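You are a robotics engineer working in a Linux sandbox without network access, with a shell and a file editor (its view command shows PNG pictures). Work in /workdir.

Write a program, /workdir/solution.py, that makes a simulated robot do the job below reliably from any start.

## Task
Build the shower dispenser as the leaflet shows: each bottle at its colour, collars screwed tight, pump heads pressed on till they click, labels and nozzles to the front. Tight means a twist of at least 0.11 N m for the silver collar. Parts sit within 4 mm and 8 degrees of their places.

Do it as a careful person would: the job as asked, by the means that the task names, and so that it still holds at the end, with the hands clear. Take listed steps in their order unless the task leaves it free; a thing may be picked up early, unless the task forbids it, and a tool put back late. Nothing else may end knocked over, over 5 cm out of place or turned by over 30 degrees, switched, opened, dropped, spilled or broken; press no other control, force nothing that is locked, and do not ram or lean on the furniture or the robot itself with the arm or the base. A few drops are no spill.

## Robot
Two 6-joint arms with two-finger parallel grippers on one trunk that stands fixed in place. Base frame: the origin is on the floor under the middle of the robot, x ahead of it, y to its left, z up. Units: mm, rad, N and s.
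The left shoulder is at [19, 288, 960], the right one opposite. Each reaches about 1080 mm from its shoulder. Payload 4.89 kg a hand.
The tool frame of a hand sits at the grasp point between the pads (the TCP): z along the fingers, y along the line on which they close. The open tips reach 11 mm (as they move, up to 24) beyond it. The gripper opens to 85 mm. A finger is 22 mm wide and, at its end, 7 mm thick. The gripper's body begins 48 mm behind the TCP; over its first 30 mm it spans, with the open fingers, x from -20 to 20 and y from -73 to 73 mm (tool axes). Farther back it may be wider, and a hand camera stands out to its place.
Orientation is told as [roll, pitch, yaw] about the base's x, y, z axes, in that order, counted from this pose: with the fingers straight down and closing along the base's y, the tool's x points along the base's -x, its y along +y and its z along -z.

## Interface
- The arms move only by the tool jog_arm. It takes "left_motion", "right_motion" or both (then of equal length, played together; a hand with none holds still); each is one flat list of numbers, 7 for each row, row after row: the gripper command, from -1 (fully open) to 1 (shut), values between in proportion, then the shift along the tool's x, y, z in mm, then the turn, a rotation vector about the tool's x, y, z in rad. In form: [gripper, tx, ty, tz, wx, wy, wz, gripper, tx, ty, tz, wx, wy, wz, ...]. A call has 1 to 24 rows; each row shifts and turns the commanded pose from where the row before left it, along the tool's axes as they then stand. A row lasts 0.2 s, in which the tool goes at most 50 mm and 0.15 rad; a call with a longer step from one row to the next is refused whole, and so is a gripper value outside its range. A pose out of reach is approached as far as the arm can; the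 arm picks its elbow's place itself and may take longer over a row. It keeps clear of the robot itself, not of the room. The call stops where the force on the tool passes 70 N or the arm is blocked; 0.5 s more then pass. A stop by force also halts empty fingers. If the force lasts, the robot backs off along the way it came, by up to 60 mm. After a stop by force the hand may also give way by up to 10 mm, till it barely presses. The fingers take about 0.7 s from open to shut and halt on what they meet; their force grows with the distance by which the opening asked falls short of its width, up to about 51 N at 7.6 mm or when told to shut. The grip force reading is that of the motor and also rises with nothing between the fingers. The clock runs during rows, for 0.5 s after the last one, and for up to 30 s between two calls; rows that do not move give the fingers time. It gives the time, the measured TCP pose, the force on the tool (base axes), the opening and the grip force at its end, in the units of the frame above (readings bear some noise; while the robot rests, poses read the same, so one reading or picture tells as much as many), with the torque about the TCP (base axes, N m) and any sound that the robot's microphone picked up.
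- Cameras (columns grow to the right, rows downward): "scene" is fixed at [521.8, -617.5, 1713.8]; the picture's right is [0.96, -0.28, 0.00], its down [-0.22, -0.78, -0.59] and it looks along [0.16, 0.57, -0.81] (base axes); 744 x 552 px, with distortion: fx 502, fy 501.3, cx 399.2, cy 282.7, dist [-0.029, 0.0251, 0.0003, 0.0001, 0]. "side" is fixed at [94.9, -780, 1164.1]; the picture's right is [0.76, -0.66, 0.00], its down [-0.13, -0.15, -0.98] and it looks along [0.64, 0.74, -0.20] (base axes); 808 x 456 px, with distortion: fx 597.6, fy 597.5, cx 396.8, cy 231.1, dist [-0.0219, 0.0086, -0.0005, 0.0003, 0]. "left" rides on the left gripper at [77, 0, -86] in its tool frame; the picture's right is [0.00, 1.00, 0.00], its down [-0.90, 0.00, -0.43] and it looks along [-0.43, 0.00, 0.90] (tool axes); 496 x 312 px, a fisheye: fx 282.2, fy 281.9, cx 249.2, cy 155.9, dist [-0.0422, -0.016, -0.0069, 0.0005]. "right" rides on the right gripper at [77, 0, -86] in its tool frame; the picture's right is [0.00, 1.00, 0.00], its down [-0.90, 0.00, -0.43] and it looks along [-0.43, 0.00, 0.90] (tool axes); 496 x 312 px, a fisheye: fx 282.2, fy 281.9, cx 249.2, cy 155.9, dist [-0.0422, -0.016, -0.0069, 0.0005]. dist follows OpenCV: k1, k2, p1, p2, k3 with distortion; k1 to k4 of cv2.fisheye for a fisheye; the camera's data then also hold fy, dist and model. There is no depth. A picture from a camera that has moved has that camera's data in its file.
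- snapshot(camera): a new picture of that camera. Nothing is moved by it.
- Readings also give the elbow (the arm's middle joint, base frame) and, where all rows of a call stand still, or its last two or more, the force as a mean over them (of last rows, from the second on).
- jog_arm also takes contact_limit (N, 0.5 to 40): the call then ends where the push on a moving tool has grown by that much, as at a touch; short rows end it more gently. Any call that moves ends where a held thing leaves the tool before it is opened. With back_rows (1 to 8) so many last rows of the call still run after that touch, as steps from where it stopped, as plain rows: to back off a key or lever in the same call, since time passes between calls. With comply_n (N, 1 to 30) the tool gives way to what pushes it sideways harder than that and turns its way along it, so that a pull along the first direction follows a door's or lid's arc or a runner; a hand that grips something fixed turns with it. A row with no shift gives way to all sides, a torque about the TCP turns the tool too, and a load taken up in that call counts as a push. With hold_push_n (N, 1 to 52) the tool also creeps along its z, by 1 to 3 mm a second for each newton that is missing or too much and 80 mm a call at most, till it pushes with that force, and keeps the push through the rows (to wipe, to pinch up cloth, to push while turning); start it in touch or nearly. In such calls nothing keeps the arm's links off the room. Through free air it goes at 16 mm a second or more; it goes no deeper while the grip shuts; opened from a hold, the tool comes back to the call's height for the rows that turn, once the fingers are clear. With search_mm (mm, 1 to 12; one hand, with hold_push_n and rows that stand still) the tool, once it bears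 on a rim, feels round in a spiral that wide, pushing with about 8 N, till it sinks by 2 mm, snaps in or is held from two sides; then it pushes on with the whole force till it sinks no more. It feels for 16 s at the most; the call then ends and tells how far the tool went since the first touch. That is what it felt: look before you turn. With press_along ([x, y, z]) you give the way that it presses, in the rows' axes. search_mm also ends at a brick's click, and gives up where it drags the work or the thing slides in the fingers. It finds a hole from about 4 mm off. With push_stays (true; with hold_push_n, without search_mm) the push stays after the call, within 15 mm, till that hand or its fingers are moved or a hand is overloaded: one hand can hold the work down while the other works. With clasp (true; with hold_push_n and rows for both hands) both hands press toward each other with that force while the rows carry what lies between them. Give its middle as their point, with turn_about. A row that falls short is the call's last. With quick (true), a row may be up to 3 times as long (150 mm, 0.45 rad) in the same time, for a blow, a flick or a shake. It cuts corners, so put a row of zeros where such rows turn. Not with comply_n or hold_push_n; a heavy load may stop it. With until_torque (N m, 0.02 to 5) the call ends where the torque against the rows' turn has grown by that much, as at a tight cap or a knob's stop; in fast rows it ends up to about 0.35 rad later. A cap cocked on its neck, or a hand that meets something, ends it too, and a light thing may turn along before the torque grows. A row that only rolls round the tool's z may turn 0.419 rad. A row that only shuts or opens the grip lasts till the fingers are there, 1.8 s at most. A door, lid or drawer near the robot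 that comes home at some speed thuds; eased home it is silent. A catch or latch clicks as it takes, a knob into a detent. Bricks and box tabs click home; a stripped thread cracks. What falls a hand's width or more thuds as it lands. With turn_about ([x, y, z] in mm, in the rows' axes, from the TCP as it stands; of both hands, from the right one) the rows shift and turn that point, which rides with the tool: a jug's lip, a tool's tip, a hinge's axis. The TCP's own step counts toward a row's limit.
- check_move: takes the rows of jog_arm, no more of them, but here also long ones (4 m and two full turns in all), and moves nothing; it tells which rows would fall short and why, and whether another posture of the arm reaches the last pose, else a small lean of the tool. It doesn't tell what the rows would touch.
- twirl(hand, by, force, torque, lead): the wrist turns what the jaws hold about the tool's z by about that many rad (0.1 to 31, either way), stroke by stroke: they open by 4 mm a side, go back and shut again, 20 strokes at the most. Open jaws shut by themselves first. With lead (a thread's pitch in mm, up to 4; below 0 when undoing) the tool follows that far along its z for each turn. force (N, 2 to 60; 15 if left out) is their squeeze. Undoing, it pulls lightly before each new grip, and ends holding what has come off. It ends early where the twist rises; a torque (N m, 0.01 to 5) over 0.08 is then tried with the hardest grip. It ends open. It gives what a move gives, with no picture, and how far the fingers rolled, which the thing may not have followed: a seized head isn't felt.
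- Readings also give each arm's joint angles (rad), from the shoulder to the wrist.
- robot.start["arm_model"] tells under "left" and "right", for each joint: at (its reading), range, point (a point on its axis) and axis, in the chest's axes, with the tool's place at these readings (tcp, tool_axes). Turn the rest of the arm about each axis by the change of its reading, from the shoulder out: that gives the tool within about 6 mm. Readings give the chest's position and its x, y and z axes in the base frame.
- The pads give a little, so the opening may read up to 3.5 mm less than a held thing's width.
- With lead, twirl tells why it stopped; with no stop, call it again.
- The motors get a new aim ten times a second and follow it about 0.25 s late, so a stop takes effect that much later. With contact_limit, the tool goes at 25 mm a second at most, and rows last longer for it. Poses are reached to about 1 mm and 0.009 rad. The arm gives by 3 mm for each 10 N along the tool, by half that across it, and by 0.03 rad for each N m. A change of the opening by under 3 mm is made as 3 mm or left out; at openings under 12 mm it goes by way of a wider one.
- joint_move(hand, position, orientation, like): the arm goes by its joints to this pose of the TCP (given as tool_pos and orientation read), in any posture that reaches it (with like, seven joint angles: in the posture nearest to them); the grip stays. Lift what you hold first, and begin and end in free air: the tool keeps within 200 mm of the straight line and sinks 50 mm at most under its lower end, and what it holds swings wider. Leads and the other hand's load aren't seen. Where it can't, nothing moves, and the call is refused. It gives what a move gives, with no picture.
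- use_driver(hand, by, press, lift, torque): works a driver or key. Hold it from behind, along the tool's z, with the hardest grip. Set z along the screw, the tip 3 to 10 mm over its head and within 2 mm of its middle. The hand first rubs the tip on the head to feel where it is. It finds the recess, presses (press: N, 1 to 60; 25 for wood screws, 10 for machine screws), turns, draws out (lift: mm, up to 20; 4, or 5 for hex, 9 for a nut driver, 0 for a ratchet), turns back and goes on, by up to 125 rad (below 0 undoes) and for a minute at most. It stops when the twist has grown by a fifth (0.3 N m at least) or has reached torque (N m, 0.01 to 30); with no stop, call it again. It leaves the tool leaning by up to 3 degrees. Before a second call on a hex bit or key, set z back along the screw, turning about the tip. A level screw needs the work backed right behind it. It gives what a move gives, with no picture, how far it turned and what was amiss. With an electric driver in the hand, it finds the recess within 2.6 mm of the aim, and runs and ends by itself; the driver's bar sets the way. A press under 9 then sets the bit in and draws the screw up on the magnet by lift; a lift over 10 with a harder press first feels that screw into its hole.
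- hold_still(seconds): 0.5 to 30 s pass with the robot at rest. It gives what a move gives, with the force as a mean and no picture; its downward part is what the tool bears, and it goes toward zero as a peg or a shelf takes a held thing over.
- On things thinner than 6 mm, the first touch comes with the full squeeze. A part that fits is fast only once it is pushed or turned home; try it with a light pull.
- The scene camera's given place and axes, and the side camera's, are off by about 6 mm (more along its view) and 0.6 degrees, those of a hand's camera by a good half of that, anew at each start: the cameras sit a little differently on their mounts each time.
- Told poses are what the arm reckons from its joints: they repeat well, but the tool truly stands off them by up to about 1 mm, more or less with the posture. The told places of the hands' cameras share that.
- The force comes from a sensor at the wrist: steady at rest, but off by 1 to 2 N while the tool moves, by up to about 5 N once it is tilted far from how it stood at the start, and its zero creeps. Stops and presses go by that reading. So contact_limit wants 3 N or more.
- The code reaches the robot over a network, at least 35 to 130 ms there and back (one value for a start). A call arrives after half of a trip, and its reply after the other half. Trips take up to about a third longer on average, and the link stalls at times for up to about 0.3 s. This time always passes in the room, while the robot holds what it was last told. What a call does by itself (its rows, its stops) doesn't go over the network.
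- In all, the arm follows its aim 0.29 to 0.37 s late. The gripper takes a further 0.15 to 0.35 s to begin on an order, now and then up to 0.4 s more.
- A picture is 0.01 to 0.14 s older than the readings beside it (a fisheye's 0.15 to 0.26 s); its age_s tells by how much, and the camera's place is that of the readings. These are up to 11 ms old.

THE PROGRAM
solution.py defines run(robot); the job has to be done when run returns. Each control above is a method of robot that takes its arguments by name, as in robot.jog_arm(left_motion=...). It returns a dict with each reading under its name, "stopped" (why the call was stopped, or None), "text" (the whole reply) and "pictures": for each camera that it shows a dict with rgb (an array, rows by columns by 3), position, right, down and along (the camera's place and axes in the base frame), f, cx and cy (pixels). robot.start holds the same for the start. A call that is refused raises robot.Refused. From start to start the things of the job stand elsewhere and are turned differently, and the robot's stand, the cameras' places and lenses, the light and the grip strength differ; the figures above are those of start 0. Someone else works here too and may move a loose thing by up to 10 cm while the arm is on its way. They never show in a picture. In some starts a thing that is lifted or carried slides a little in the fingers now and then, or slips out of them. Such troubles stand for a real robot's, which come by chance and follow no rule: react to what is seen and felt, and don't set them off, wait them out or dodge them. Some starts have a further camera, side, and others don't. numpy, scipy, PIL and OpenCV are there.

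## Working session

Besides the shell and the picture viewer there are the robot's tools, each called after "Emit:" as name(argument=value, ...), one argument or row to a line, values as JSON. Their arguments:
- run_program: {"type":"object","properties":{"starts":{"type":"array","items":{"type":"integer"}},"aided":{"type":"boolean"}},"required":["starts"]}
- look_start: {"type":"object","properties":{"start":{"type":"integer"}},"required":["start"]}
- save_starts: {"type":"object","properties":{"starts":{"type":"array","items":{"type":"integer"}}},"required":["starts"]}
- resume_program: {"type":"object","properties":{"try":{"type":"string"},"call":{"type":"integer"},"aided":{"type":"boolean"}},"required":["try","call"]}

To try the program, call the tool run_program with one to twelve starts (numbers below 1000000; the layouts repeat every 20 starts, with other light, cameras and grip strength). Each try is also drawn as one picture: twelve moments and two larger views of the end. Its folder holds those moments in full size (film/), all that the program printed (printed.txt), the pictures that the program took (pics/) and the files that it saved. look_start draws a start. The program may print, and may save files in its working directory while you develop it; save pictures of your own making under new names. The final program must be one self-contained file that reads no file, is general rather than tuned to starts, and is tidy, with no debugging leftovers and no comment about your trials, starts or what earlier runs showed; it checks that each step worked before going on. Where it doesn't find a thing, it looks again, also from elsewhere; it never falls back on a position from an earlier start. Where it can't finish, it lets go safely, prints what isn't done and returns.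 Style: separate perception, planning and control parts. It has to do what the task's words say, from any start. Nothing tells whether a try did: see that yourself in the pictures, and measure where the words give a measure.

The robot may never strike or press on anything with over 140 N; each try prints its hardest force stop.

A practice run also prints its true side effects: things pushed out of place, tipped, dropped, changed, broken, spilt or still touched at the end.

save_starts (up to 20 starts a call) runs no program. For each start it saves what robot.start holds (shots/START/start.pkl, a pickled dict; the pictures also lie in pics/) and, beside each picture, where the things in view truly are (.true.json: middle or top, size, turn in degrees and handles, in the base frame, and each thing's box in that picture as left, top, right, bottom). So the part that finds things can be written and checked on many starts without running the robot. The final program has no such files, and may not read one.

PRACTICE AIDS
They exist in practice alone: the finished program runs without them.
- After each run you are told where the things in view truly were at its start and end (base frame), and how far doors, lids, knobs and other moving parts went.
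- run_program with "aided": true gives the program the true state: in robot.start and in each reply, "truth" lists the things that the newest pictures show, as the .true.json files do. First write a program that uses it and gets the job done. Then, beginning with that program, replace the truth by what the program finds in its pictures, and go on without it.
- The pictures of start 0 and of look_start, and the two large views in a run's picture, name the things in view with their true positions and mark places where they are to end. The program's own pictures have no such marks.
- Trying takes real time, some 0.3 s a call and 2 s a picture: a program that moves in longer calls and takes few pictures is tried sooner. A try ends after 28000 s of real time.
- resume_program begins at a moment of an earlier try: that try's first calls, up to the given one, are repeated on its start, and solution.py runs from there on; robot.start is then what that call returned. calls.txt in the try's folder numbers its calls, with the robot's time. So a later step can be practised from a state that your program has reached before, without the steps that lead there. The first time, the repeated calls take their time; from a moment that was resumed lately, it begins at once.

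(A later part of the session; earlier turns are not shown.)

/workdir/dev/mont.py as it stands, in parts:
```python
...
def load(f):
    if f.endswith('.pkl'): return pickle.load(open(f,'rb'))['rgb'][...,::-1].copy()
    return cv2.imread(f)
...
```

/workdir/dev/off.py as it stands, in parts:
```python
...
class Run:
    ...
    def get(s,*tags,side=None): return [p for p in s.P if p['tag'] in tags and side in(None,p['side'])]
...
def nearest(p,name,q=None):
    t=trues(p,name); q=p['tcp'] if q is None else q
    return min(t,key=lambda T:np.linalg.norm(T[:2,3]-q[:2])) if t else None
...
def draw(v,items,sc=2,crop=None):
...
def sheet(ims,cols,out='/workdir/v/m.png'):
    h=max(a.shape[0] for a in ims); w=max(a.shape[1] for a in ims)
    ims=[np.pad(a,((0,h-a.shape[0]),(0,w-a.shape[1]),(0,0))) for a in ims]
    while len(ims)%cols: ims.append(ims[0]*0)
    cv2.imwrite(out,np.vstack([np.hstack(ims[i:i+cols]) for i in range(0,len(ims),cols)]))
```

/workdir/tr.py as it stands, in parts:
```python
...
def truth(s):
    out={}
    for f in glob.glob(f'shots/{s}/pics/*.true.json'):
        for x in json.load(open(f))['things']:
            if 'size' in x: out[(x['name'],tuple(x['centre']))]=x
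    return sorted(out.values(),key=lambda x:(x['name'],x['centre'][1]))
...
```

```bash
cd /workdir && cat dev/lib.py dev/e4.py dev/off.py
```

```text
import numpy as np, cv2, pickle, time
from scipy.spatial.transform import Rotation as Rot
DOWN=np.diag([-1.,1.,-1.])
def rz(a): c,s=np.cos(a),np.sin(a); return np.array([[c,-s,0],[s,c,0],[0,0,1.]])
def ry(a): c,s=np.cos(a),np.sin(a); return np.array([[c,0,s],[0,1,0],[-s,0,c]])
def rx(a): c,s=np.cos(a),np.sin(a); return np.array([[1,0,0],[0,c,-s],[0,s,c]])
def R_of(rpy): return Rot.from_euler('xyz',rpy).as_matrix()@DOWN
def tool(yaw,pitch=0.): return rz(yaw)@ry(-pitch)@DOWN   # pitch>0: fingers lean toward the heading
class Arm:
    def __init__(s,robot,side): s.r=robot; s.side=side; s.g=-1.; s.upd(robot.start); s.cp,s.cR=s.p.copy(),s.R.copy()
    def upd(s,d):
        s.d=d; k=s.side
        s.p=np.array(d[k+'_tool_pos'],float); s.R=R_of(d[k+'_orientation']); s.F=np.array(d[k+'_wrist_force']); s.M=np.array(d[k+'_moment']); s.w=d[k+'_grip_width']; s.q=np.array(d[k+'_joint angles']); s.gf=d[k+'_gripper_force']
        return d
    def rows(s,p0,R0,p,R,step,astep,g):
        rv=Rot.from_matrix(R0.T@R).as_rotvec(); n=int(max(1,np.ceil(np.linalg.norm(p-p0)/step),np.ceil(np.linalg.norm(rv)/astep)))
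        out=[]; Rk=R0; dR=Rot.from_rotvec(rv/n).as_matrix()
        for i in range(n): out.append([g,*(Rk.T@(p-p0)/n),*(rv/n)]); Rk=Rk@dR
        return out
    def jog(s,rows,**kw):
        for i in range(0,len(rows),24):
            d=s.upd(s.r.jog_arm(**{s.side+'_motion':[float(v) for r in rows[i:i+24] for v in r]},**kw))
            if d['stopped']: break
        return d
    def go(s,p,R=None,step=45,astep=.14,hold=0,**kw):
        R=s.R if R is None else R; p=np.array(p,float)
        d=s.jog(s.rows(s.p,s.R,p,R,step,astep,s.g)+[[s.g,0,0,0,0,0,0]]*hold,**kw)
        return d
    def grip(s,w):
        s.g=float(np.clip(1-2*w/85.,-1,1)); return s.jog([[s.g,0,0,0,0,0,0]])
    def info(s,tag=''):
        print(tag,s.side,'t',s.d['t'],'p',s.p,'o',s.d[s.side+'_orientation'],'F',s.F,'M',s.M,'w',s.w,'gf',s.gf,'stop',s.d['stopped'],{k:v for k,v in s.d.items() if not k.startswith(('left','right','chest')) and k not in('t','text','pictures','stopped','truth','arm_model')},flush=True)
    def snap(s,name):
        d=s.r.snapshot(camera=s.side); p=dict(d['pictures'][s.side]); p['tcp']=s.p.copy(); p['R']=s.R.copy(); p['truth']=d.get('truth')
        pickle.dump(p,open(name+'.pkl','wb')); return p
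def things(d,name):
    t=d['truth']; t=t['things'] if isinstance(t,dict) else t
    return sorted([x for x in t if name in x['name'] and 'size' in x and (name=='board' or 'board' not in x['name'])],key=lambda x:x['centre'][1])
def wrap(a): return (a+np.pi)%(2*np.pi)-np.pi
def tru(robot,A,name,k=0,tag=None):
    d=robot.snapshot(camera=A.side)
    p=dict(d['pictures'][A.side]); p['tcp']=A.p.copy(); p['R']=A.R.copy(); p['truth']=d.get('truth')
    if tag: pickle.dump(p,open(tag+'.pkl','wb'))
    t=things(d,name); print('   truth',tag,[(x['centre'],x['yaw'],x['tilt']) for x in t if x['centre'][2]>856 or 'collar' not in name]); return t
def turn(A,p,y0,y1):
    n=int(np.ceil(abs(y1-y0)/2.5))+0 or 1; p0=A.p.copy()
    for i in range(1,n+1): A.go(p0+(np.array(p)-p0)*i/n,tool(y0+(y1-y0)*i/n),hold=2)
def run(robot):
    L,Rr=Arm(robot,'left'),Arm(robot,'right')
    T=robot.start; known={}; held=[None]; cnt=[0]
    def see(A,tag):
        d=robot.snapshot(camera=A.side); cnt[0]+=1
        p=dict(d['pictures'][A.side]); p['tcp']=A.p.copy(); p['R']=A.R.copy(); p['truth']=d.get('truth'); p['w']=A.w; p['side']=A.side
        pickle.dump(p,open(f'{cnt[0]:03d}_{tag}.pkl','wb')); return d
    def near(d,name,p):
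        t=things(d,name); return min(t,key=lambda x:np.linalg.norm(np.array(x['centre'])-p)) if t else None
    def inhand(A,name,tag):
        x=near(see(A,tag),name,A.p)
        if x is None: return None
        return np.r_[A.R.T@(np.array(x['centre'])-A.p),np.degrees(wrap(np.radians(x['yaw'])-A.d[A.side+'_orientation'][2])),x['tilt'],A.w].round(1)
    def yawof(A): return A.d[A.side+'_orientation'][2]
    def pick(A,name,x,yawf,zl,zg,zc,w,off=0):
        for i in range(4):
            def pose(x):
                a=np.radians(x['yaw']); return np.array(x['centre'])+off*np.array([-np.sin(a),np.cos(a),0]),yawf(a)
            p,y=pose(x); A.grip(w); A.go([A.p[0],A.p[1],max(A.p[2],zc)]); turn(A,[p[0],p[1],max(zc,zl)],yawof(A),y); A.go([p[0],p[1],zl],tool(y),hold=3)
            x2=near(see(A,name.split()[-1]+'_look'),name,p) or x
            if np.linalg.norm(np.subtract(x2['centre'],x['centre']))>2: print('MOVED on way',name,x['centre'],x['yaw'],'->',x2['centre'],x2['yaw'],'t',A.d['t']); x=x2; continue
            A.go([p[0],p[1],zg],tool(y),step=20,hold=2); x2=near(see(A,name.split()[-1]+'_open'),name,p) or x
            if np.linalg.norm(np.subtract(x2['centre'],x['centre']))>2: print('MOVED on descent',name,x['centre'],x['yaw'],'->',x2['centre'],x2['yaw'],'t',A.d['t']); x=x2; continue
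            A.grip(0); h0=inhand(A,name,name.split()[-1]+'_grip'); A.go([p[0],p[1],zc],tool(y),step=30,hold=2); h1=inhand(A,name,name.split()[-1]+'_lift')
            if h1 is None or h0 is None or np.abs(h1-h0).max()>1.9: print('SLIP lift',name,h0,h1,A.d['stopped'],A.d.get('heard'),'t',A.d['t'])
            if A.w<3:
                x=near(see(A,'lost'),name,p); print(' lost',x and (x['centre'],x['tilt']))
                if not x or x['tilt']>10: raise SystemError('lost')
                continue
            return y,h1
        raise SystemError('pick')
    def carry(A,name,q,y0,y1,zc,zh,h1):
        turn(A,[q[0],q[1],zc],y0,y1); st=A.d['stopped'],A.d.get('heard'); A.go([q[0],q[1],zh],tool(y1),step=25,hold=3); h2=inhand(A,name,name.split()[-1]+'_hover')
        if h2 is None or np.abs(h2-h1).max()>1.9: print('SLIP carry',name,h1,h2,st,A.d['stopped'],A.d.get('heard'),'t',A.d['t'])
        if A.w<3: raise SystemError('lost')
    def done(A,name,q,w,z):
        s=A.p[2]; A.grip(w); A.go([A.p[0],A.p[1],z],hold=3); x=near(see(A,name.split()[-1]+'_done'),name,np.r_[q,950]); print(name,'tcp',s,x and (x['centre'],x['yaw'],x['tilt']))
    def body():
        cad=things(T,'caddy')[0]; c=np.array(cad['centre'])
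        pl=np.array(things(T,'plate')[0]['centre']); pu=things(T,'white pump'); pc=np.array(pu[1]['centre'])
        L.go([560,260,1130],tool(0),hold=3); Rr.go([560,-260,1130],tool(0),hold=3); see(L,'survey'); see(Rr,'survey')
        Rr.go([480,-420,1150]); 
        def calviews(A):
            for y,pt,z in((0,0,1050),(1.5,0,1020),(0,.6,990),(-1.5,0,1020)):
                d=np.array([np.cos(y),np.sin(y)])*(0 if not pt else -70); A.go([c[0]-20+d[0],c[1]+d[1],z],tool(y,pt),hold=3); see(A,'cal')
            A.go([c[0]-20,c[1],1100],tool(0))
        calviews(L); L.go([480,420,1150]); calviews(Rr)
        C=np.array([(pl[0]+50+pc[0]-62)/2-20,(pl[1]+pc[1])/2]); 
        while np.linalg.norm(C+[0,60]-[60,-420])>850: C[0]-=5
        flip=[0]
        def cyaw(a):
            y=wrap(a); flip[0]=abs(y+np.pi/2)>np.pi/2 and (y>0 or y<-np.pi); return wrap(y+np.pi) if y>0 else y
        y0,h=pick(Rr,'caddy',cad,cyaw,980,868,905,85)
        y1=np.pi/2 if flip[0] else -np.pi/2
        if flip[0] and y0<-2.5: y0+=0
        Rr.go([C[0],C[1],905],step=25); carry(Rr,'caddy',C,y0,y1,905,876,h); Rr.go([C[0],C[1],860],tool(y1),step=3,contact_limit=6); done(Rr,'caddy',C,85,1000)
        Rr.go([C[0]-10,C[1],1030],tool(0),hold=3); cad=things(see(Rr,'caddy_front'),'caddy')[0]; Rr.go([480,-420,1150])
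        def place(A,k):
            x=things(see(A,'target'),'caddy')
            if x:
                if np.linalg.norm(np.subtract(x[0]['centre'],cad['centre']))>3: print('CADDY moved',cad['centre'],x[0]['centre'],x[0]['yaw'])
                cad.update(x[0])
            cy=np.radians(cad['yaw']); return np.array(cad['centre'][:2])+60*k*np.array([np.cos(cy),np.sin(cy)]),cy
        bs=np.array(things(T,'orange')[0]['centre'])
        for dy,y in((0,0),(-60,.9),(60,-.9)): L.go([bs[0]-30,bs[1]+dy,1070],tool(y),hold=3); see(L,'bottles')
        for name,k in(('green',-1),('orange',1),('purple',0)):
            def byaw(a):
                flip[0]=abs(wrap(a+np.pi/2))>np.pi/2+.3 or wrap(a)<-2.7 or wrap(a)>2.5; return wrap(a+np.pi) if flip[0] else wrap(a)
            y0,h=pick(L,name,things(T,name)[0],byaw,1010,930,1050,60); y1=-np.pi/2+np.pi*flip[0]
            turn(L,[C[0]-50,C[1],1050],y0,y1); q,cy=place(L,k); y1=cy+np.pi*flip[0]; carry(L,name,q,y1,y1,1050,968,h)
            L.go([q[0],q[1],915],tool(y1),step=5,contact_limit=8); done(L,name,q,58,1030)
        y0,h=pick(L,'plate',things(T,'plate')[0],wrap,980,876,1010,60); L.go([C[0]-50,C[1],1030],tool(-np.pi/2),hold=3); q,cy=place(L,0); carry(L,'plate',q,cy,cy,1010,982,h)
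        L.go([q[0],q[1],940],tool(cy),step=4,contact_limit=6); done(L,'plate',q,58,1030); L.go([480,420,1150],tool(0))
        Rr.go([pc[0]-40,pc[1],1050],tool(0),hold=3); see(Rr,'pboard')
        for k in(-1,0,1):
            y0,h=pick(Rr,'white pump',pu[1-k],lambda a:0,1000,967.5,1085,35); Rr.go([C[0]+15,C[1]-60*k,1085],hold=3); q,cy=place(Rr,k); carry(Rr,'white pump',q,0,0,1085,1078,h)
            Rr.go([q[0],q[1],965],tool(0),step=5,contact_limit=5); done(Rr,'white pump',q,35,1030)
        co=things(T,'collar')
        for k in(-1,0,1):
            y0,h=pick(Rr,'collar',co[1-k],lambda a:0,925,872,1025,52); Rr.go([C[0]+15,C[1]-60*k,1030],hold=3); q,cy=place(Rr,k)
            x=near(see(Rr,'stem'),'white pump',np.r_[q,921]); q=np.array(x['centre'][:2]); carry(Rr,'collar',q,0,0,1025,1008,h)
            Rr.go([q[0],q[1],955],tool(0),step=3,contact_limit=4)
            if Rr.p[2]>978:
                Rr.info('collar high'); Rr.jog([[1,0,0,0,0,0,0]]*3,hold_push_n=6,search_mm=4); Rr.info('search')
                if Rr.p[2]>990: raise SystemError('collar')
            Rr.go(Rr.p+[0,0,.5]); tot=0; z0=Rr.p[2]; fin=False
            for s in range(6):
                if s: Rr.grip(42); turn(Rr,Rr.p.copy(),yawof(Rr),2.6); Rr.grip(0)
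                a=yawof(Rr); n=int((a+2.6)/.2); Rr.jog([[1,0,0,.085,0,0,.2]]*n+[[1,0,0,0,0,0,0]]*2,until_torque=.08); tot+=a-yawof(Rr)
                if Rr.d['stopped']: fin=True; break
            print('  screw',round(tot,2),z0,Rr.p[2],Rr.F,Rr.M,Rr.d.get('heard'),(Rr.d['stopped'] or '')[:60]); ms=[]
            for i in range(6):
                Rr.jog([[1,0,0,0,0,0,.02],[1,0,0,0,0,0,0],[1,0,0,0,0,0,0]]); ms.append(float(Rr.M[2]))
                if Rr.M[2]>.25: break
            print('  tw',ms,Rr.d.get('heard')); done(Rr,'collar',q,48,1030); turn(Rr,[C[0],C[1],1040],yawof(Rr),0); place(Rr,0); C=np.array(cad['centre'][:2])
        he=things(T,'head')
        for k in(-1,0,1):
            def hyaw(a):
                flip[0]=abs(wrap(a+np.pi/2))>2.4; return wrap(a-np.pi/2) if flip[0] else wrap(a+np.pi/2)
            y0,h=pick(Rr,'head',he[1-k],hyaw,925,873,1030,40,11.5); turn(Rr,[C[0]+15,C[1]-60*k,1040],y0,0); q,cy=place(Rr,k); y1=cy+np.pi/2
            if flip[0]: y1+=np.pi*.93
            x=near(see(Rr,'stem'),'white pump',np.r_[q,921]); q=np.array(x['centre'][:2]); carry(Rr,'head',q,0,y1,1030,1010,h)
            Rr.go([q[0],q[1],985],tool(y1),step=2,contact_limit=4); z0=Rr.p[2]; fs=[]
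            for i in range(12):
                d=Rr.jog([[Rr.g,0,0,3,0,0,0]]); fs.append((float(Rr.p[2]),float(Rr.F[2])))
                if abs(Rr.F[2])>50 or d.get('heard'): break
            print('  press',z0,fs[-3:],d.get('heard')); Rr.go(Rr.p); done(Rr,'head',q,40,1050)
        turn(Rr,[C[0],C[1],1060],yawof(Rr),0); see(Rr,'end'); Rr.go([C[0]-90,C[1],1000],tool(0,.8),hold=3); see(Rr,'end')
    try: body()
    except SystemError as e: print('ABORT',e)
"""offline helpers"""
import pickle,glob,sys,time,os
exec(''.join(open(f).read() for f in sorted(glob.glob('/workdir/src/[123]*.py'))))
np.set_printoptions(precision=2,suppress=True,linewidth=200)
def T_of(p):
    T=np.eye(4); T[:3,:3]=p['R']; T[:3,3]=p['tcp']; return T
class Run:
    def __init__(s,run):
        s.P=[]; s.cam={}; s.z={}; s.name=run
        for f in sorted(glob.glob(f'/workdir/runs/{run}/[0-9]*.pkl')):
            p=pickle.load(open(f,'rb')); p['tag']=os.path.basename(f)[4:-4]; p['n']=int(os.path.basename(f)[:3]); s.P.append(p)
            if p['side'] not in s.cam: s.cam[p['side']]=Camera(p,T_of(p))
            p['v']=View(s.cam[p['side']],p['rgb'],T_of(p),p['w'])
        for side in s.cam:
            Q=[p for p in s.P if p['side']==side and p['tag'] in('survey','cal')]
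            s.z[side]=calibrate([p['v'] for p in Q],Q[1]['tcp'],838)
            for p in Q: p['v']._clear=None
    def get(s,*tags,side=None): return [p for p in s.P if p['tag'] in tags and side in(None,p['side'])]
def true_pose(x):
    a=np.radians(x['yaw']); c=np.array(x['centre'])
    if 'head' in x['name']: c=c+11.5*np.array([-np.sin(a),np.cos(a),0])
    return upright(c[0],c[1],x['foot_top_z'][0],a)
def trues(p,name): return [true_pose(x) for x in p['truth'] or [] if name in x['name'] and 'size' in x and ('board' in name or 'board' not in x['name'])]
def nearest(p,name,q=None):
    t=trues(p,name); q=p['tcp'] if q is None else q
    return min(t,key=lambda T:np.linalg.norm(T[:2,3]-q[:2])) if t else None
def err(T,U,sym=2*np.pi): return np.r_[(T-U)[:3,3],np.degrees((heading(T)-heading(U)+sym/2)%sym-sym/2)]
def draw(v,items,sc=2,crop=None):
    a=cv2.resize(v.raw[...,::-1],None,fx=sc,fy=sc,interpolation=cv2.INTER_CUBIC); al=[]
    for sh,T in items:
        P,n=visible_edges(v,sh,T); uv=v.project(place(T,P)) if len(P) else np.zeros((0,2)); al.append(uv)
        for u in (uv+.5)*sc-.5: cv2.circle(a,(int(round(u[0])),int(round(u[1]))),1 if sc>3 else 0,(0,0,255),-1)
    if crop:
        al=np.vstack(al); c=((al.min(0)+al.max(0))/2*sc).astype(int) if len(al) else np.array(a.shape[1::-1])//2; h=crop*sc
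        a=np.pad(a,((h,h),(h,h),(0,0)))[c[1]:c[1]+2*h,c[0]:c[0]+2*h]
    return np.ascontiguousarray(a)
def sheet(ims,cols,out='/workdir/v/m.png'):
    h=max(a.shape[0] for a in ims); w=max(a.shape[1] for a in ims)
    ims=[np.pad(a,((0,h-a.shape[0]),(0,w-a.shape[1]),(0,0))) for a in ims]
    while len(ims)%cols: ims.append(ims[0]*0)
    cv2.imwrite(out,np.vstack([np.hstack(ims[i:i+cols]) for i in range(0,len(ims),cols)]))
```

View /workdir/start0/pics/000_scene.png

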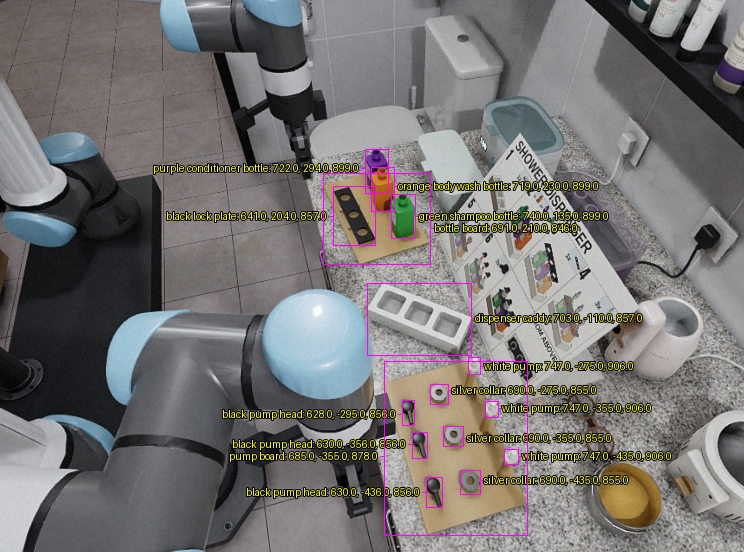

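```bash
cd /workdir && cat tr.py dev/mont.py dev/pr.sh; ls runs/006_start22 | tr '\n' ' '; ls runs/006_start22/pics | head -3; python dev/mont.py 3 1 $(ls runs/006_start22/pics/*.png | head -9)
```

```text
import json,glob,pickle,numpy as np
def truth(s):
    out={}
    for f in glob.glob(f'shots/{s}/pics/*.true.json'):
        for x in json.load(open(f))['things']:
            if 'size' in x: out[(x['name'],tuple(x['centre']))]=x
    return sorted(out.values(),key=lambda x:(x['name'],x['centre'][1]))
if __name__=='__main__':
  for s in range(20):
    t=truth(s); st=pickle.load(open(f'shots/{s}/start.pkl','rb'))
    print('start',s,list(st['pictures']),st['left_tool_pos'],st['right_tool_pos'],st['left_orientation'],st['right_orientation'],st['chest position'],{k:v['rgb'].shape[:2] for k,v in st['pictures'].items() if k=='left'},st['pictures']['left']['f'])
    print('   ','; '.join(f"{x['name'].split()[0][:3]}{x['name'].split()[-1][:4]} {x['centre'][0]:.0f},{x['centre'][1]:.0f},{x['centre'][2]:.0f}/{x['yaw']:.0f}"+(f" T{x['tilt']}" if x['tilt'] else '') for x in t))
import sys,pickle,cv2,numpy as np
def load(f):
    if f.endswith('.pkl'): return pickle.load(open(f,'rb'))['rgb'][...,::-1].copy()
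    return cv2.imread(f)
def mont(files,out,cols=2,sc=1.5):
    ims=[]
    for f in files:
        a=load(f) if isinstance(f,str) else f
        a=cv2.resize(a,None,fx=sc,fy=sc,interpolation=cv2.INTER_CUBIC)
        if isinstance(f,str): cv2.putText(a,f.split('/')[-1],(5,15),0,.5,(0,0,255),1)
        ims.append(a)
    h=max(a.shape[0] for a in ims); w=max(a.shape[1] for a in ims)
    ims=[np.pad(a,((0,h-a.shape[0]),(0,w-a.shape[1]),(0,0))) for a in ims]
    while len(ims)%cols: ims.append(ims[0]*0)
    cv2.imwrite(out,np.vstack([np.hstack(ims[i:i+cols]) for i in range(0,len(ims),cols)]))
if __name__=='__main__': mont(sys.argv[3:],'v/m.png',int(sys.argv[1]),float(sys.argv[2]))
sed -e 's/; the commanded pose now.*//' -e 's/the force on the tool changed by as much as was asked/CONTACT/' -e 's/ stop None {}//' -e 's/\.0\([],]\)/\1/g' -e 's/  */ /g' "$@"
001_survey.pkl 002_survey.pkl 003_cal.pkl 004_cal.pkl 005_cal.pkl 006_cal.pkl 007_cal.pkl 008_cal.pkl 009_cal.pkl 010_cal.pkl 011_caddy_look.pkl 012_caddy_open.pkl 013_caddy_grip.pkl 014_caddy_lift.pkl 015_caddy_hover.pkl 016_caddy_done.pkl 017_caddy_front.pkl 018_bottles.pkl 019_bottles.pkl 020_bottles.pkl 021_green_look.pkl 022_green_open.pkl 023_green_grip.pkl 024_green_lift.pkl 025_target.pkl 026_green_hover.pkl 027_green_done.pkl 028_orange_look.pkl 029_orange_open.pkl 030_orange_grip.pkl 031_orange_lift.pkl 032_target.pkl 033_orange_hover.pkl 034_orange_done.pkl 035_purple_look.pkl 036_purple_open.pkl 037_purple_grip.pkl 038_purple_lift.pkl 039_target.pkl 040_purple_hover.pkl 041_purple_done.pkl 042_plate_look.pkl 043_plate_open.pkl 044_plate_grip.pkl 045_plate_lift.pkl 046_target.pkl 047_plate_hover.pkl 048_plate_done.pkl 049_pboard.pkl 050_pump_look.pkl 051_pump_open.pkl 052_pump_grip.pkl 053_pump_lift.pkl 054_target.pkl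 055_pump_hover.pkl 056_pump_done.pkl 057_pump_look.pkl 058_pump_open.pkl 059_pump_grip.pkl 060_pump_lift.pkl 061_target.pkl 062_pump_hover.pkl 063_pump_done.pkl 064_pump_look.pkl 065_pump_open.pkl 066_pump_grip.pkl 067_pump_lift.pkl 068_target.pkl 069_pump_hover.pkl 070_pump_done.pkl 071_collar_look.pkl 072_collar_open.pkl 073_collar_grip.pkl 074_collar_lift.pkl 075_target.pkl 076_stem.pkl 077_collar_hover.pkl 078_collar_done.pkl 079_target.pkl 080_collar_look.pkl 081_collar_open.pkl 082_collar_grip.pkl 083_collar_lift.pkl 084_target.pkl 085_stem.pkl 086_collar_hover.pkl 087_collar_done.pkl 088_target.pkl 089_collar_look.pkl 090_collar_open.pkl 091_collar_grip.pkl 092_collar_lift.pkl 093_target.pkl 094_stem.pkl 095_collar_hover.pkl 096_collar_done.pkl 097_target.pkl 098_head_look.pkl 099_head_open.pkl 100_head_grip.pkl 101_head_lift.pkl 102_target.pkl 103_stem.pkl 104_head_hover.pkl 105_head_done.pkl 106_head_look.pkl 107_head_open.pkl 108_head_grip.pkl 109_head_lift.pkl 110_target.pkl 111_stem.pkl 112_head_hover.pkl 113_head_done.pkl 114_head_look.pkl 115_head_open.pkl 116_head_grip.pkl 117_head_lift.pkl 118_target.pkl 119_stem.pkl 120_head_hover.pkl 121_head_done.pkl 122_end.pkl 123_end.pkl calls.txt film film.png pics printed.txt solution.py 000_left.json
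000_left.png
000_right.json
```

```bash
cd /workdir/runs/006_start22 && python ../../dev/mont.py 4 1 001_survey.pkl 002_survey.pkl 003_cal.pkl 005_cal.pkl 011_caddy_look.pkl 013_caddy_grip.pkl 017_caddy_front.pkl 018_bottles.pkl 019_bottles.pkl 021_green_look.pkl 024_green_lift.pkl 026_green_hover.pkl 042_plate_look.pkl 047_plate_hover.pkl 049_pboard.pkl 050_pump_look.pkl 2>&1; ls v 2>/dev/null; cd /workdir; python dev/mont.py 4 1 $(for f in 001_survey 002_survey 003_cal 005_cal 011_caddy_look 013_caddy_grip 017_caddy_front 018_bottles 019_bottles 021_green_look 024_green_lift 026_green_hover 042_plate_look 047_plate_hover 049_pboard 050_pump_look; do echo runs/006_start22/$f.pkl; done)
```

```text
(no output)
```

View /workdir/v/m.png

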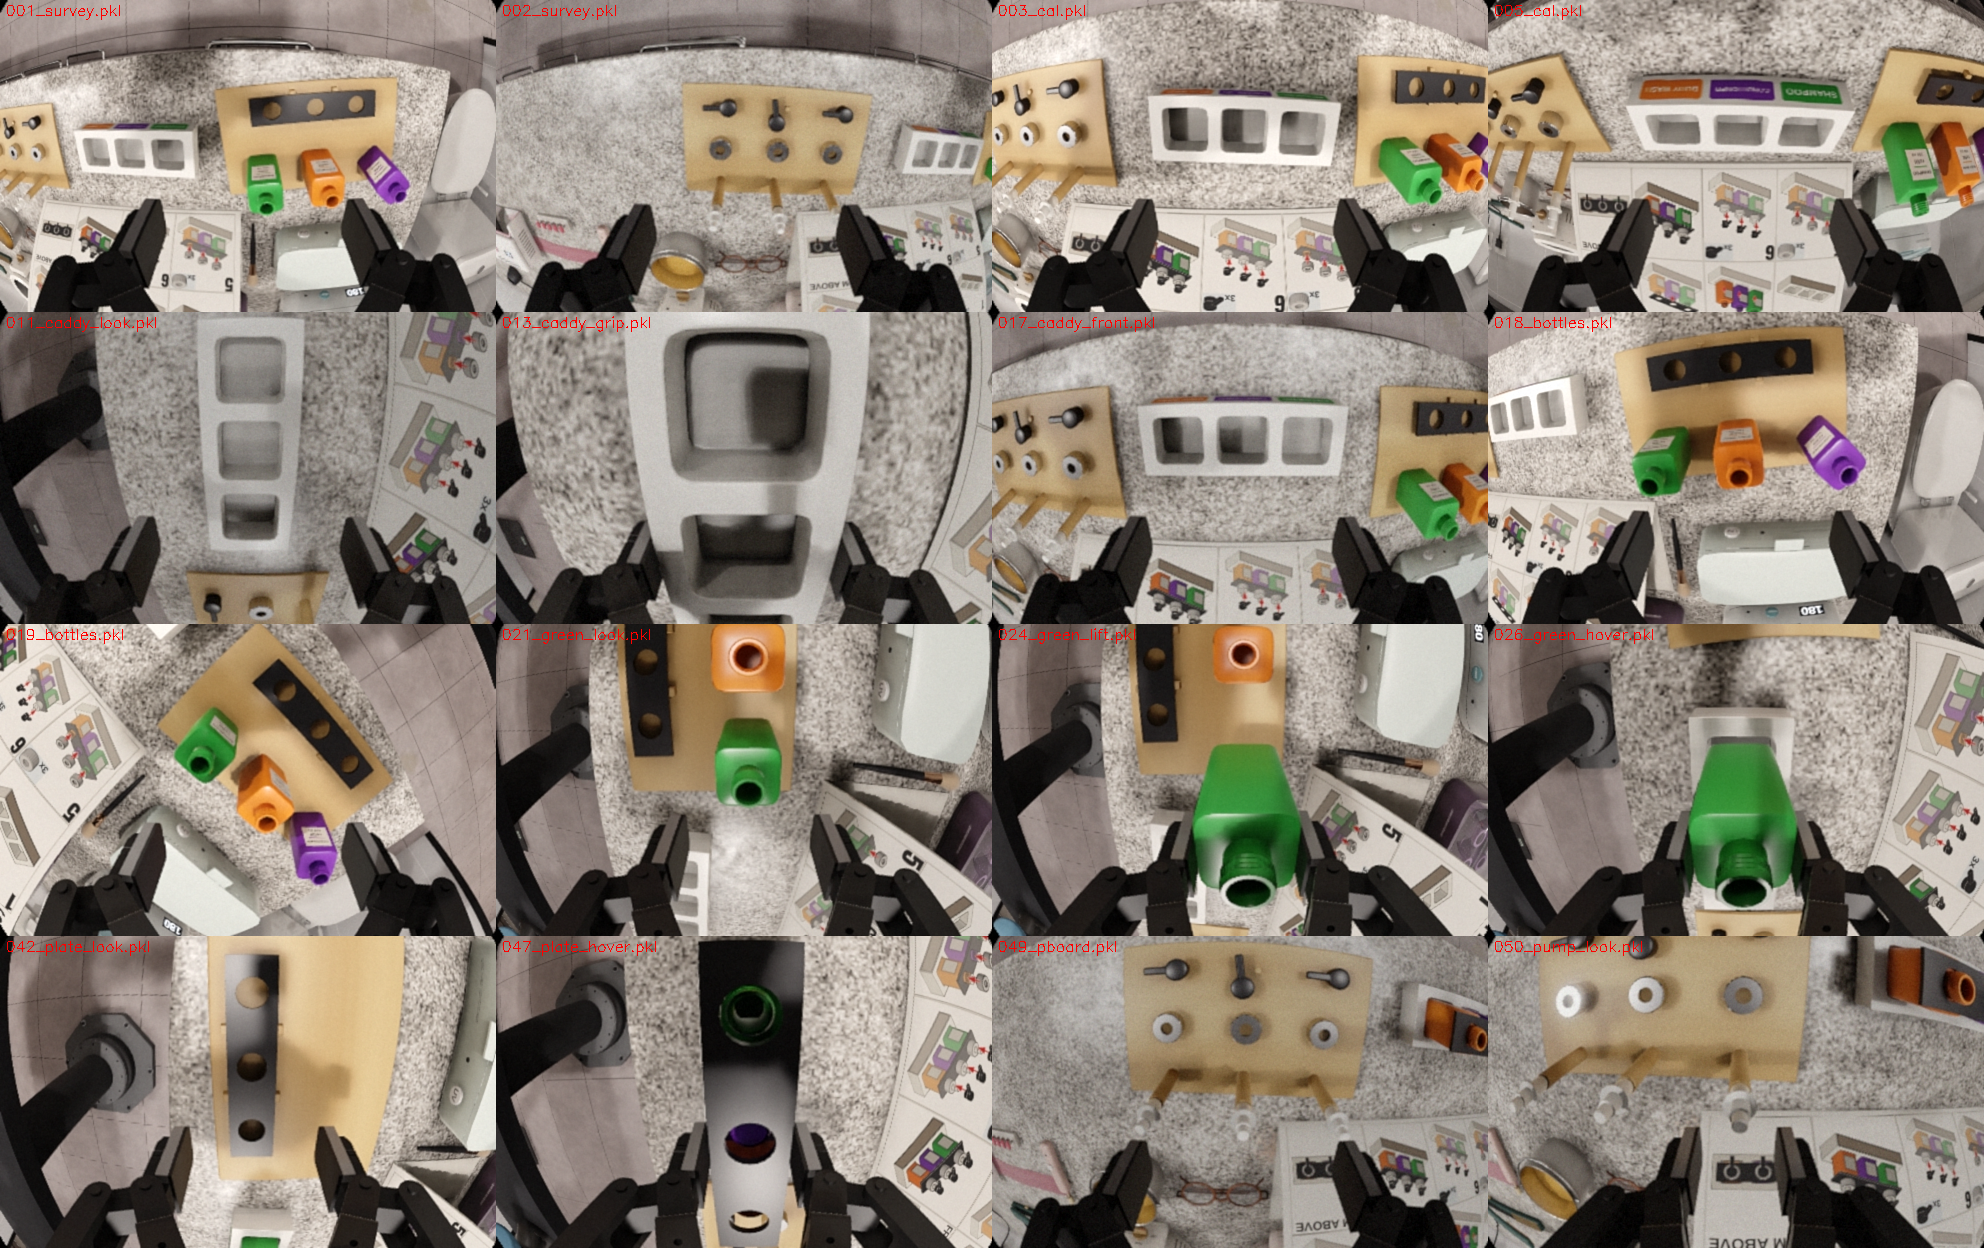

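```bash
cd /workdir && python - <<'E'
from tr import *
for s in range(20):
    t=truth(s)
    f=lambda n:[x for x in t if n in x['name'] and (n.endswith('board') or 'board' not in x['name'])]
    g=lambda L:' '.join(f"{x['centre'][0]:.0f},{x['centre'][1]:.0f}/{x['yaw']:.0f}" for x in L)
    print(s,'C',g(f('caddy')),'|BB',g(f('bottle board')),'|PB',g(f('pump board')),'|g',g(f('green')),'p',g(f('purple')),'o',g(f('orange')),'|pl',g(f('plate')),'|H',g(f('head')))
E
python - <<'E'
import json,glob
f=glob.glob('/workdir/shots/5/pics/*scene*.true.json')[0]
d=json.load(open(f)); print(d.keys()); 
for x in d['things']: print({k:v for k,v in x.items() if k!='box'})
E
```

```text
0 C 703,-110/138 |BB 691,210/-84 |PB 685,-355/-90 |g 740,135/-84 p 722,294/-84 o 719,230/89 |pl 641,204/-84 |H 630,-436/0 630,-356/0 628,-295/-6
1 C 723,110/-96 |BB 751,426/-89 |PB 737,-151/-96 |g 793,347/-89 p 789,507/-89 o 791,427/-89 |pl 701,425/-89 |H 673,-226/-6 682,-147/-6 691,-67/-6
2 C 642,84/-92 |BB 630,354/-84 |PB 640,-216/-92 |g 679,279/-84 p 668,456/-40 o 670,358/-84 |pl 580,348/-84 |H 582,-295/-2 592,-221/-84 588,-135/-2
3 C 652,107/-114 |BB 641,404/-91 |PB 635,-155/-90 |g 680,323/-91 p 682,483/-91 o 681,403/-91 |pl 591,404/-91 |H 580,-236/0 580,-156/0 580,-76/0
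4 C 669,-33/-60 |BB  |PB 698,-305/-91 |g 728,189/-82 p 705,348/-82 o 731,275/175 |pl 627,256/-82 |H 641,-385/-1 643,-305/-1 644,-225/-1
5 C 578,23/-76 |BB 581,284/-85 |PB 585,-265/-87 |g 628,208/-85 p 614,367/-85 o 621,287/-85 |pl 531,280/-85 |H 533,-348/3 510,-263/-31 526,-189/3
6 C 634,29/35 |BB  |PB 627,-239/-94 |g 689,219/-91 p 691,379/-91 o 690,299/-91 |pl 600,300/-91 |H 566,-316/-4 572,-236/-4 578,-157/-4
7 C 580,24/26 |BB  |PB  |g 639,226/-93 p 648,386/-93 o 644,306/-93 |pl 554,311/-93 |H 534,-340/1 532,-260/1 530,-181/1
8 C 638,-41/-175 |BB  |PB 648,-244/-87 |g 691,239/-89 p 680,417/-136 o 690,319/-89 |pl 600,318/-89 |H 598,-328/3 593,-248/3 589,-168/3
9 C 688,-22/16 |BB 693,253/-91 |PB 688,-274/-86 |g 733,172/-91 p 725,316/107 o 748,245/114 |pl 643,253/-91 |H 639,-359/4 633,-279/4 627,-200/4
10 C 595,100/120 |BB 590,410/-86 |PB 585,-163/-88 |g 636,333/-86 p 625,492/-86 o 630,412/-86 |pl 540,406/-86 |H 533,-247/2 530,-167/2 526,-87/2
11 C 641,120/141 |BB 635,396/-91 |PB 641,-135/-88 |g 674,316/-91 p 675,476/-91 o 675,396/-91 |pl 585,396/-91 |H 576,-215/167 584,-120/14 583,-58/2
12 C 630,26/28 |BB 625,350/-84 |PB 640,-206/-94 |g 672,275/-84 p 671,431/153 o 664,354/-84 |pl 575,346/-84 |H 556,-290/-105 585,-204/-4 590,-124/-4
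13 C 591,16/168 |BB 575,236/-85 |PB 575,-276/-94 |g 622,160/-85 p 607,337/-174 o 630,255/28 |pl 525,232/-85 |H 515,-353/-4 520,-273/-4 526,-193/-4
14 C 684,-26/47 |BB  |PB 687,-303/-93 |g 724,190/-94 p 718,364/59 o 729,270/-94 |pl 639,276/-94 |H 622,-377/-141 618,-287/176 634,-219/-165
15 C 681,-18/-113 |BB 675,260/-86 |PB 688,-289/-93 |g 721,183/-86 p 709,342/-86 o 715,263/-86 |pl 625,256/-86 |H 628,-366/-3 633,-287/-3 638,-207/-3
16 C 681,-61/-34 |BB 686,243/-83 |PB 702,-318/-86 |g 736,168/-83 p 716,327/-83 o 726,248/-83 |pl 637,237/-83 |H 633,-410/-138 647,-321/111 641,-243/4
17 C 680,73/-75 |BB 694,371/-92 |PB 685,-196/-90 |g 731,290/-92 p 737,450/-92 o 734,370/-92 |pl 644,373/-92 |H 623,-268/67 630,-197/0 630,-117/0
18 C 755,138/-81 |BB 736,396/-92 |PB 735,-146/-85 |g 773,315/-92 p 796,473/150 o 775,395/-92 |pl 686,398/-92 |H 693,-241/-105 681,-152/5 678,-65/-60
19 C 639,24/65 |BB 627,298/-84 |PB 648,-239/-90 |g 675,223/-84 p 640,392/130 o 667,302/-84 |pl 577,293/-84 |H 593,-320/0 593,-240/0 594,-160/0
dict_keys(['time_s', 'things'])
{'name': 'dispenser caddy', 'centre': [578.0, 23.0, 857.0], 'size': [195.0, 72.0, 38.0], 'yaw': -76.0, 'tilt': 0, 'foot_top_z': [838.0, 876.0]}
{'name': 'green shampoo bottle', 'centre': [628.0, 208.0, 899.0], 'size': [45.0, 45.0, 106.0], 'yaw': -85.0, 'tilt': 0, 'foot_top_z': [846.0, 952.0]}
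{'name': 'white pump', 'centre': [643.0, -182.0, 906.0], 'size': [21.0, 21.0, 114.0], 'yaw': -87.0, 'tilt': 0, 'foot_top_z': [848.0, 963.0]}
{'name': 'purple conditioner bottle', 'centre': [614.0, 367.0, 899.0], 'size': [45.0, 45.0, 106.0], 'yaw': -85.0, 'tilt': 0, 'foot_top_z': [846.0, 952.0]}
{'name': 'white pump', 'centre': [647.0, -262.0, 906.0], 'size': [21.0, 21.0, 114.0], 'yaw': -87.0, 'tilt': 0, 'foot_top_z': [848.0, 963.0]}
{'name': 'orange body wash bottle', 'centre': [621.0, 287.0, 899.0], 'size': [45.0, 45.0, 106.0], 'yaw': -85.0, 'tilt': 0, 'foot_top_z': [846.0, 952.0]}
{'name': 'white pump', 'centre': [650.0, -342.0, 906.0], 'size': [21.0, 21.0, 114.0], 'yaw': -87.0, 'tilt': 0, 'foot_top_z': [848.0, 963.0]}
{'name': 'black lock plate', 'centre': [531.0, 280.0, 857.0], 'size': [180.0, 40.0, 5.0], 'yaw': -85.0, 'tilt': 0, 'foot_top_z': [855.0, 860.0]}
{'name': 'silver collar', 'centre': [586.0, -185.0, 855.0], 'size': [32.0, 32.0, 18.0], 'yaw': -87.0, 'tilt': 0, 'foot_top_z': [846.0, 864.0]}
{'name': 'black pump head', 'centre': [526.0, -189.0, 856.0], 'size': [23.0, 46.0, 20.0], 'yaw': 3.0, 'tilt': 0, 'foot_top_z': [846.0, 866.0]}
{'name': 'silver collar', 'centre': [590.0, -265.0, 855.0], 'size': [32.0, 32.0, 18.0], 'yaw': -87.0, 'tilt': 0, 'foot_top_z': [846.0, 864.0]}
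{'name': 'black pump head', 'centre': [510.0, -263.0, 856.0], 'size': [23.0, 46.0, 20.0], 'yaw': -31.0, 'tilt': 0, 'foot_top_z': [846.0, 866.0]}
{'name': 'silver collar', 'centre': [593.0, -344.0, 855.0], 'size': [32.0, 32.0, 18.0], 'yaw': -87.0, 'tilt': 0, 'foot_top_z': [846.0, 864.0]}
{'name': 'black pump head', 'centre': [533.0, -348.0, 856.0], 'size': [23.0, 46.0, 20.0], 'yaw': 3.0, 'tilt': 0, 'foot_top_z': [846.0, 866.0]}
{'name': 'pump board', 'centre': [585.0, -265.0, 878.0], 'size': [270.0, 170.0, 80.0], 'yaw': -87.0, 'tilt': 0, 'foot_top_z': [838.0, 918.0]}
{'name': 'bottle board', 'centre': [581.0, 284.0, 846.0], 'size': [270.0, 170.0, 17.0], 'yaw': -85.0, 'tilt': 0, 'foot_top_z': [838.0, 855.0]}
```

```bash
cd /workdir && grep -rhoE "the commanded pose now[^']{0,200}" runs/*/printed.txt | sort | uniq -c | head -5; cat > /tmp/t.py <<'E'
exec(open('/workdir/dev/off.py').read())
r=Run('006_start38'); ims=[]
for tag,name in (('green_look','green'),('orange_look','orange'),('purple_look','purple'),('green_open','green'),('orange_lift','orange'),('purple_hover','purple')):
    p=r.get(tag)[0]; T=nearest(p,name); ims.append(draw(p['v'],[(BOTTLE,T)],4,85 if 'look' not in tag else 85))
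sheet(ims,3)
E
python /tmp/t.py
```

```text
     32 the commanded pose now lies on the row
```

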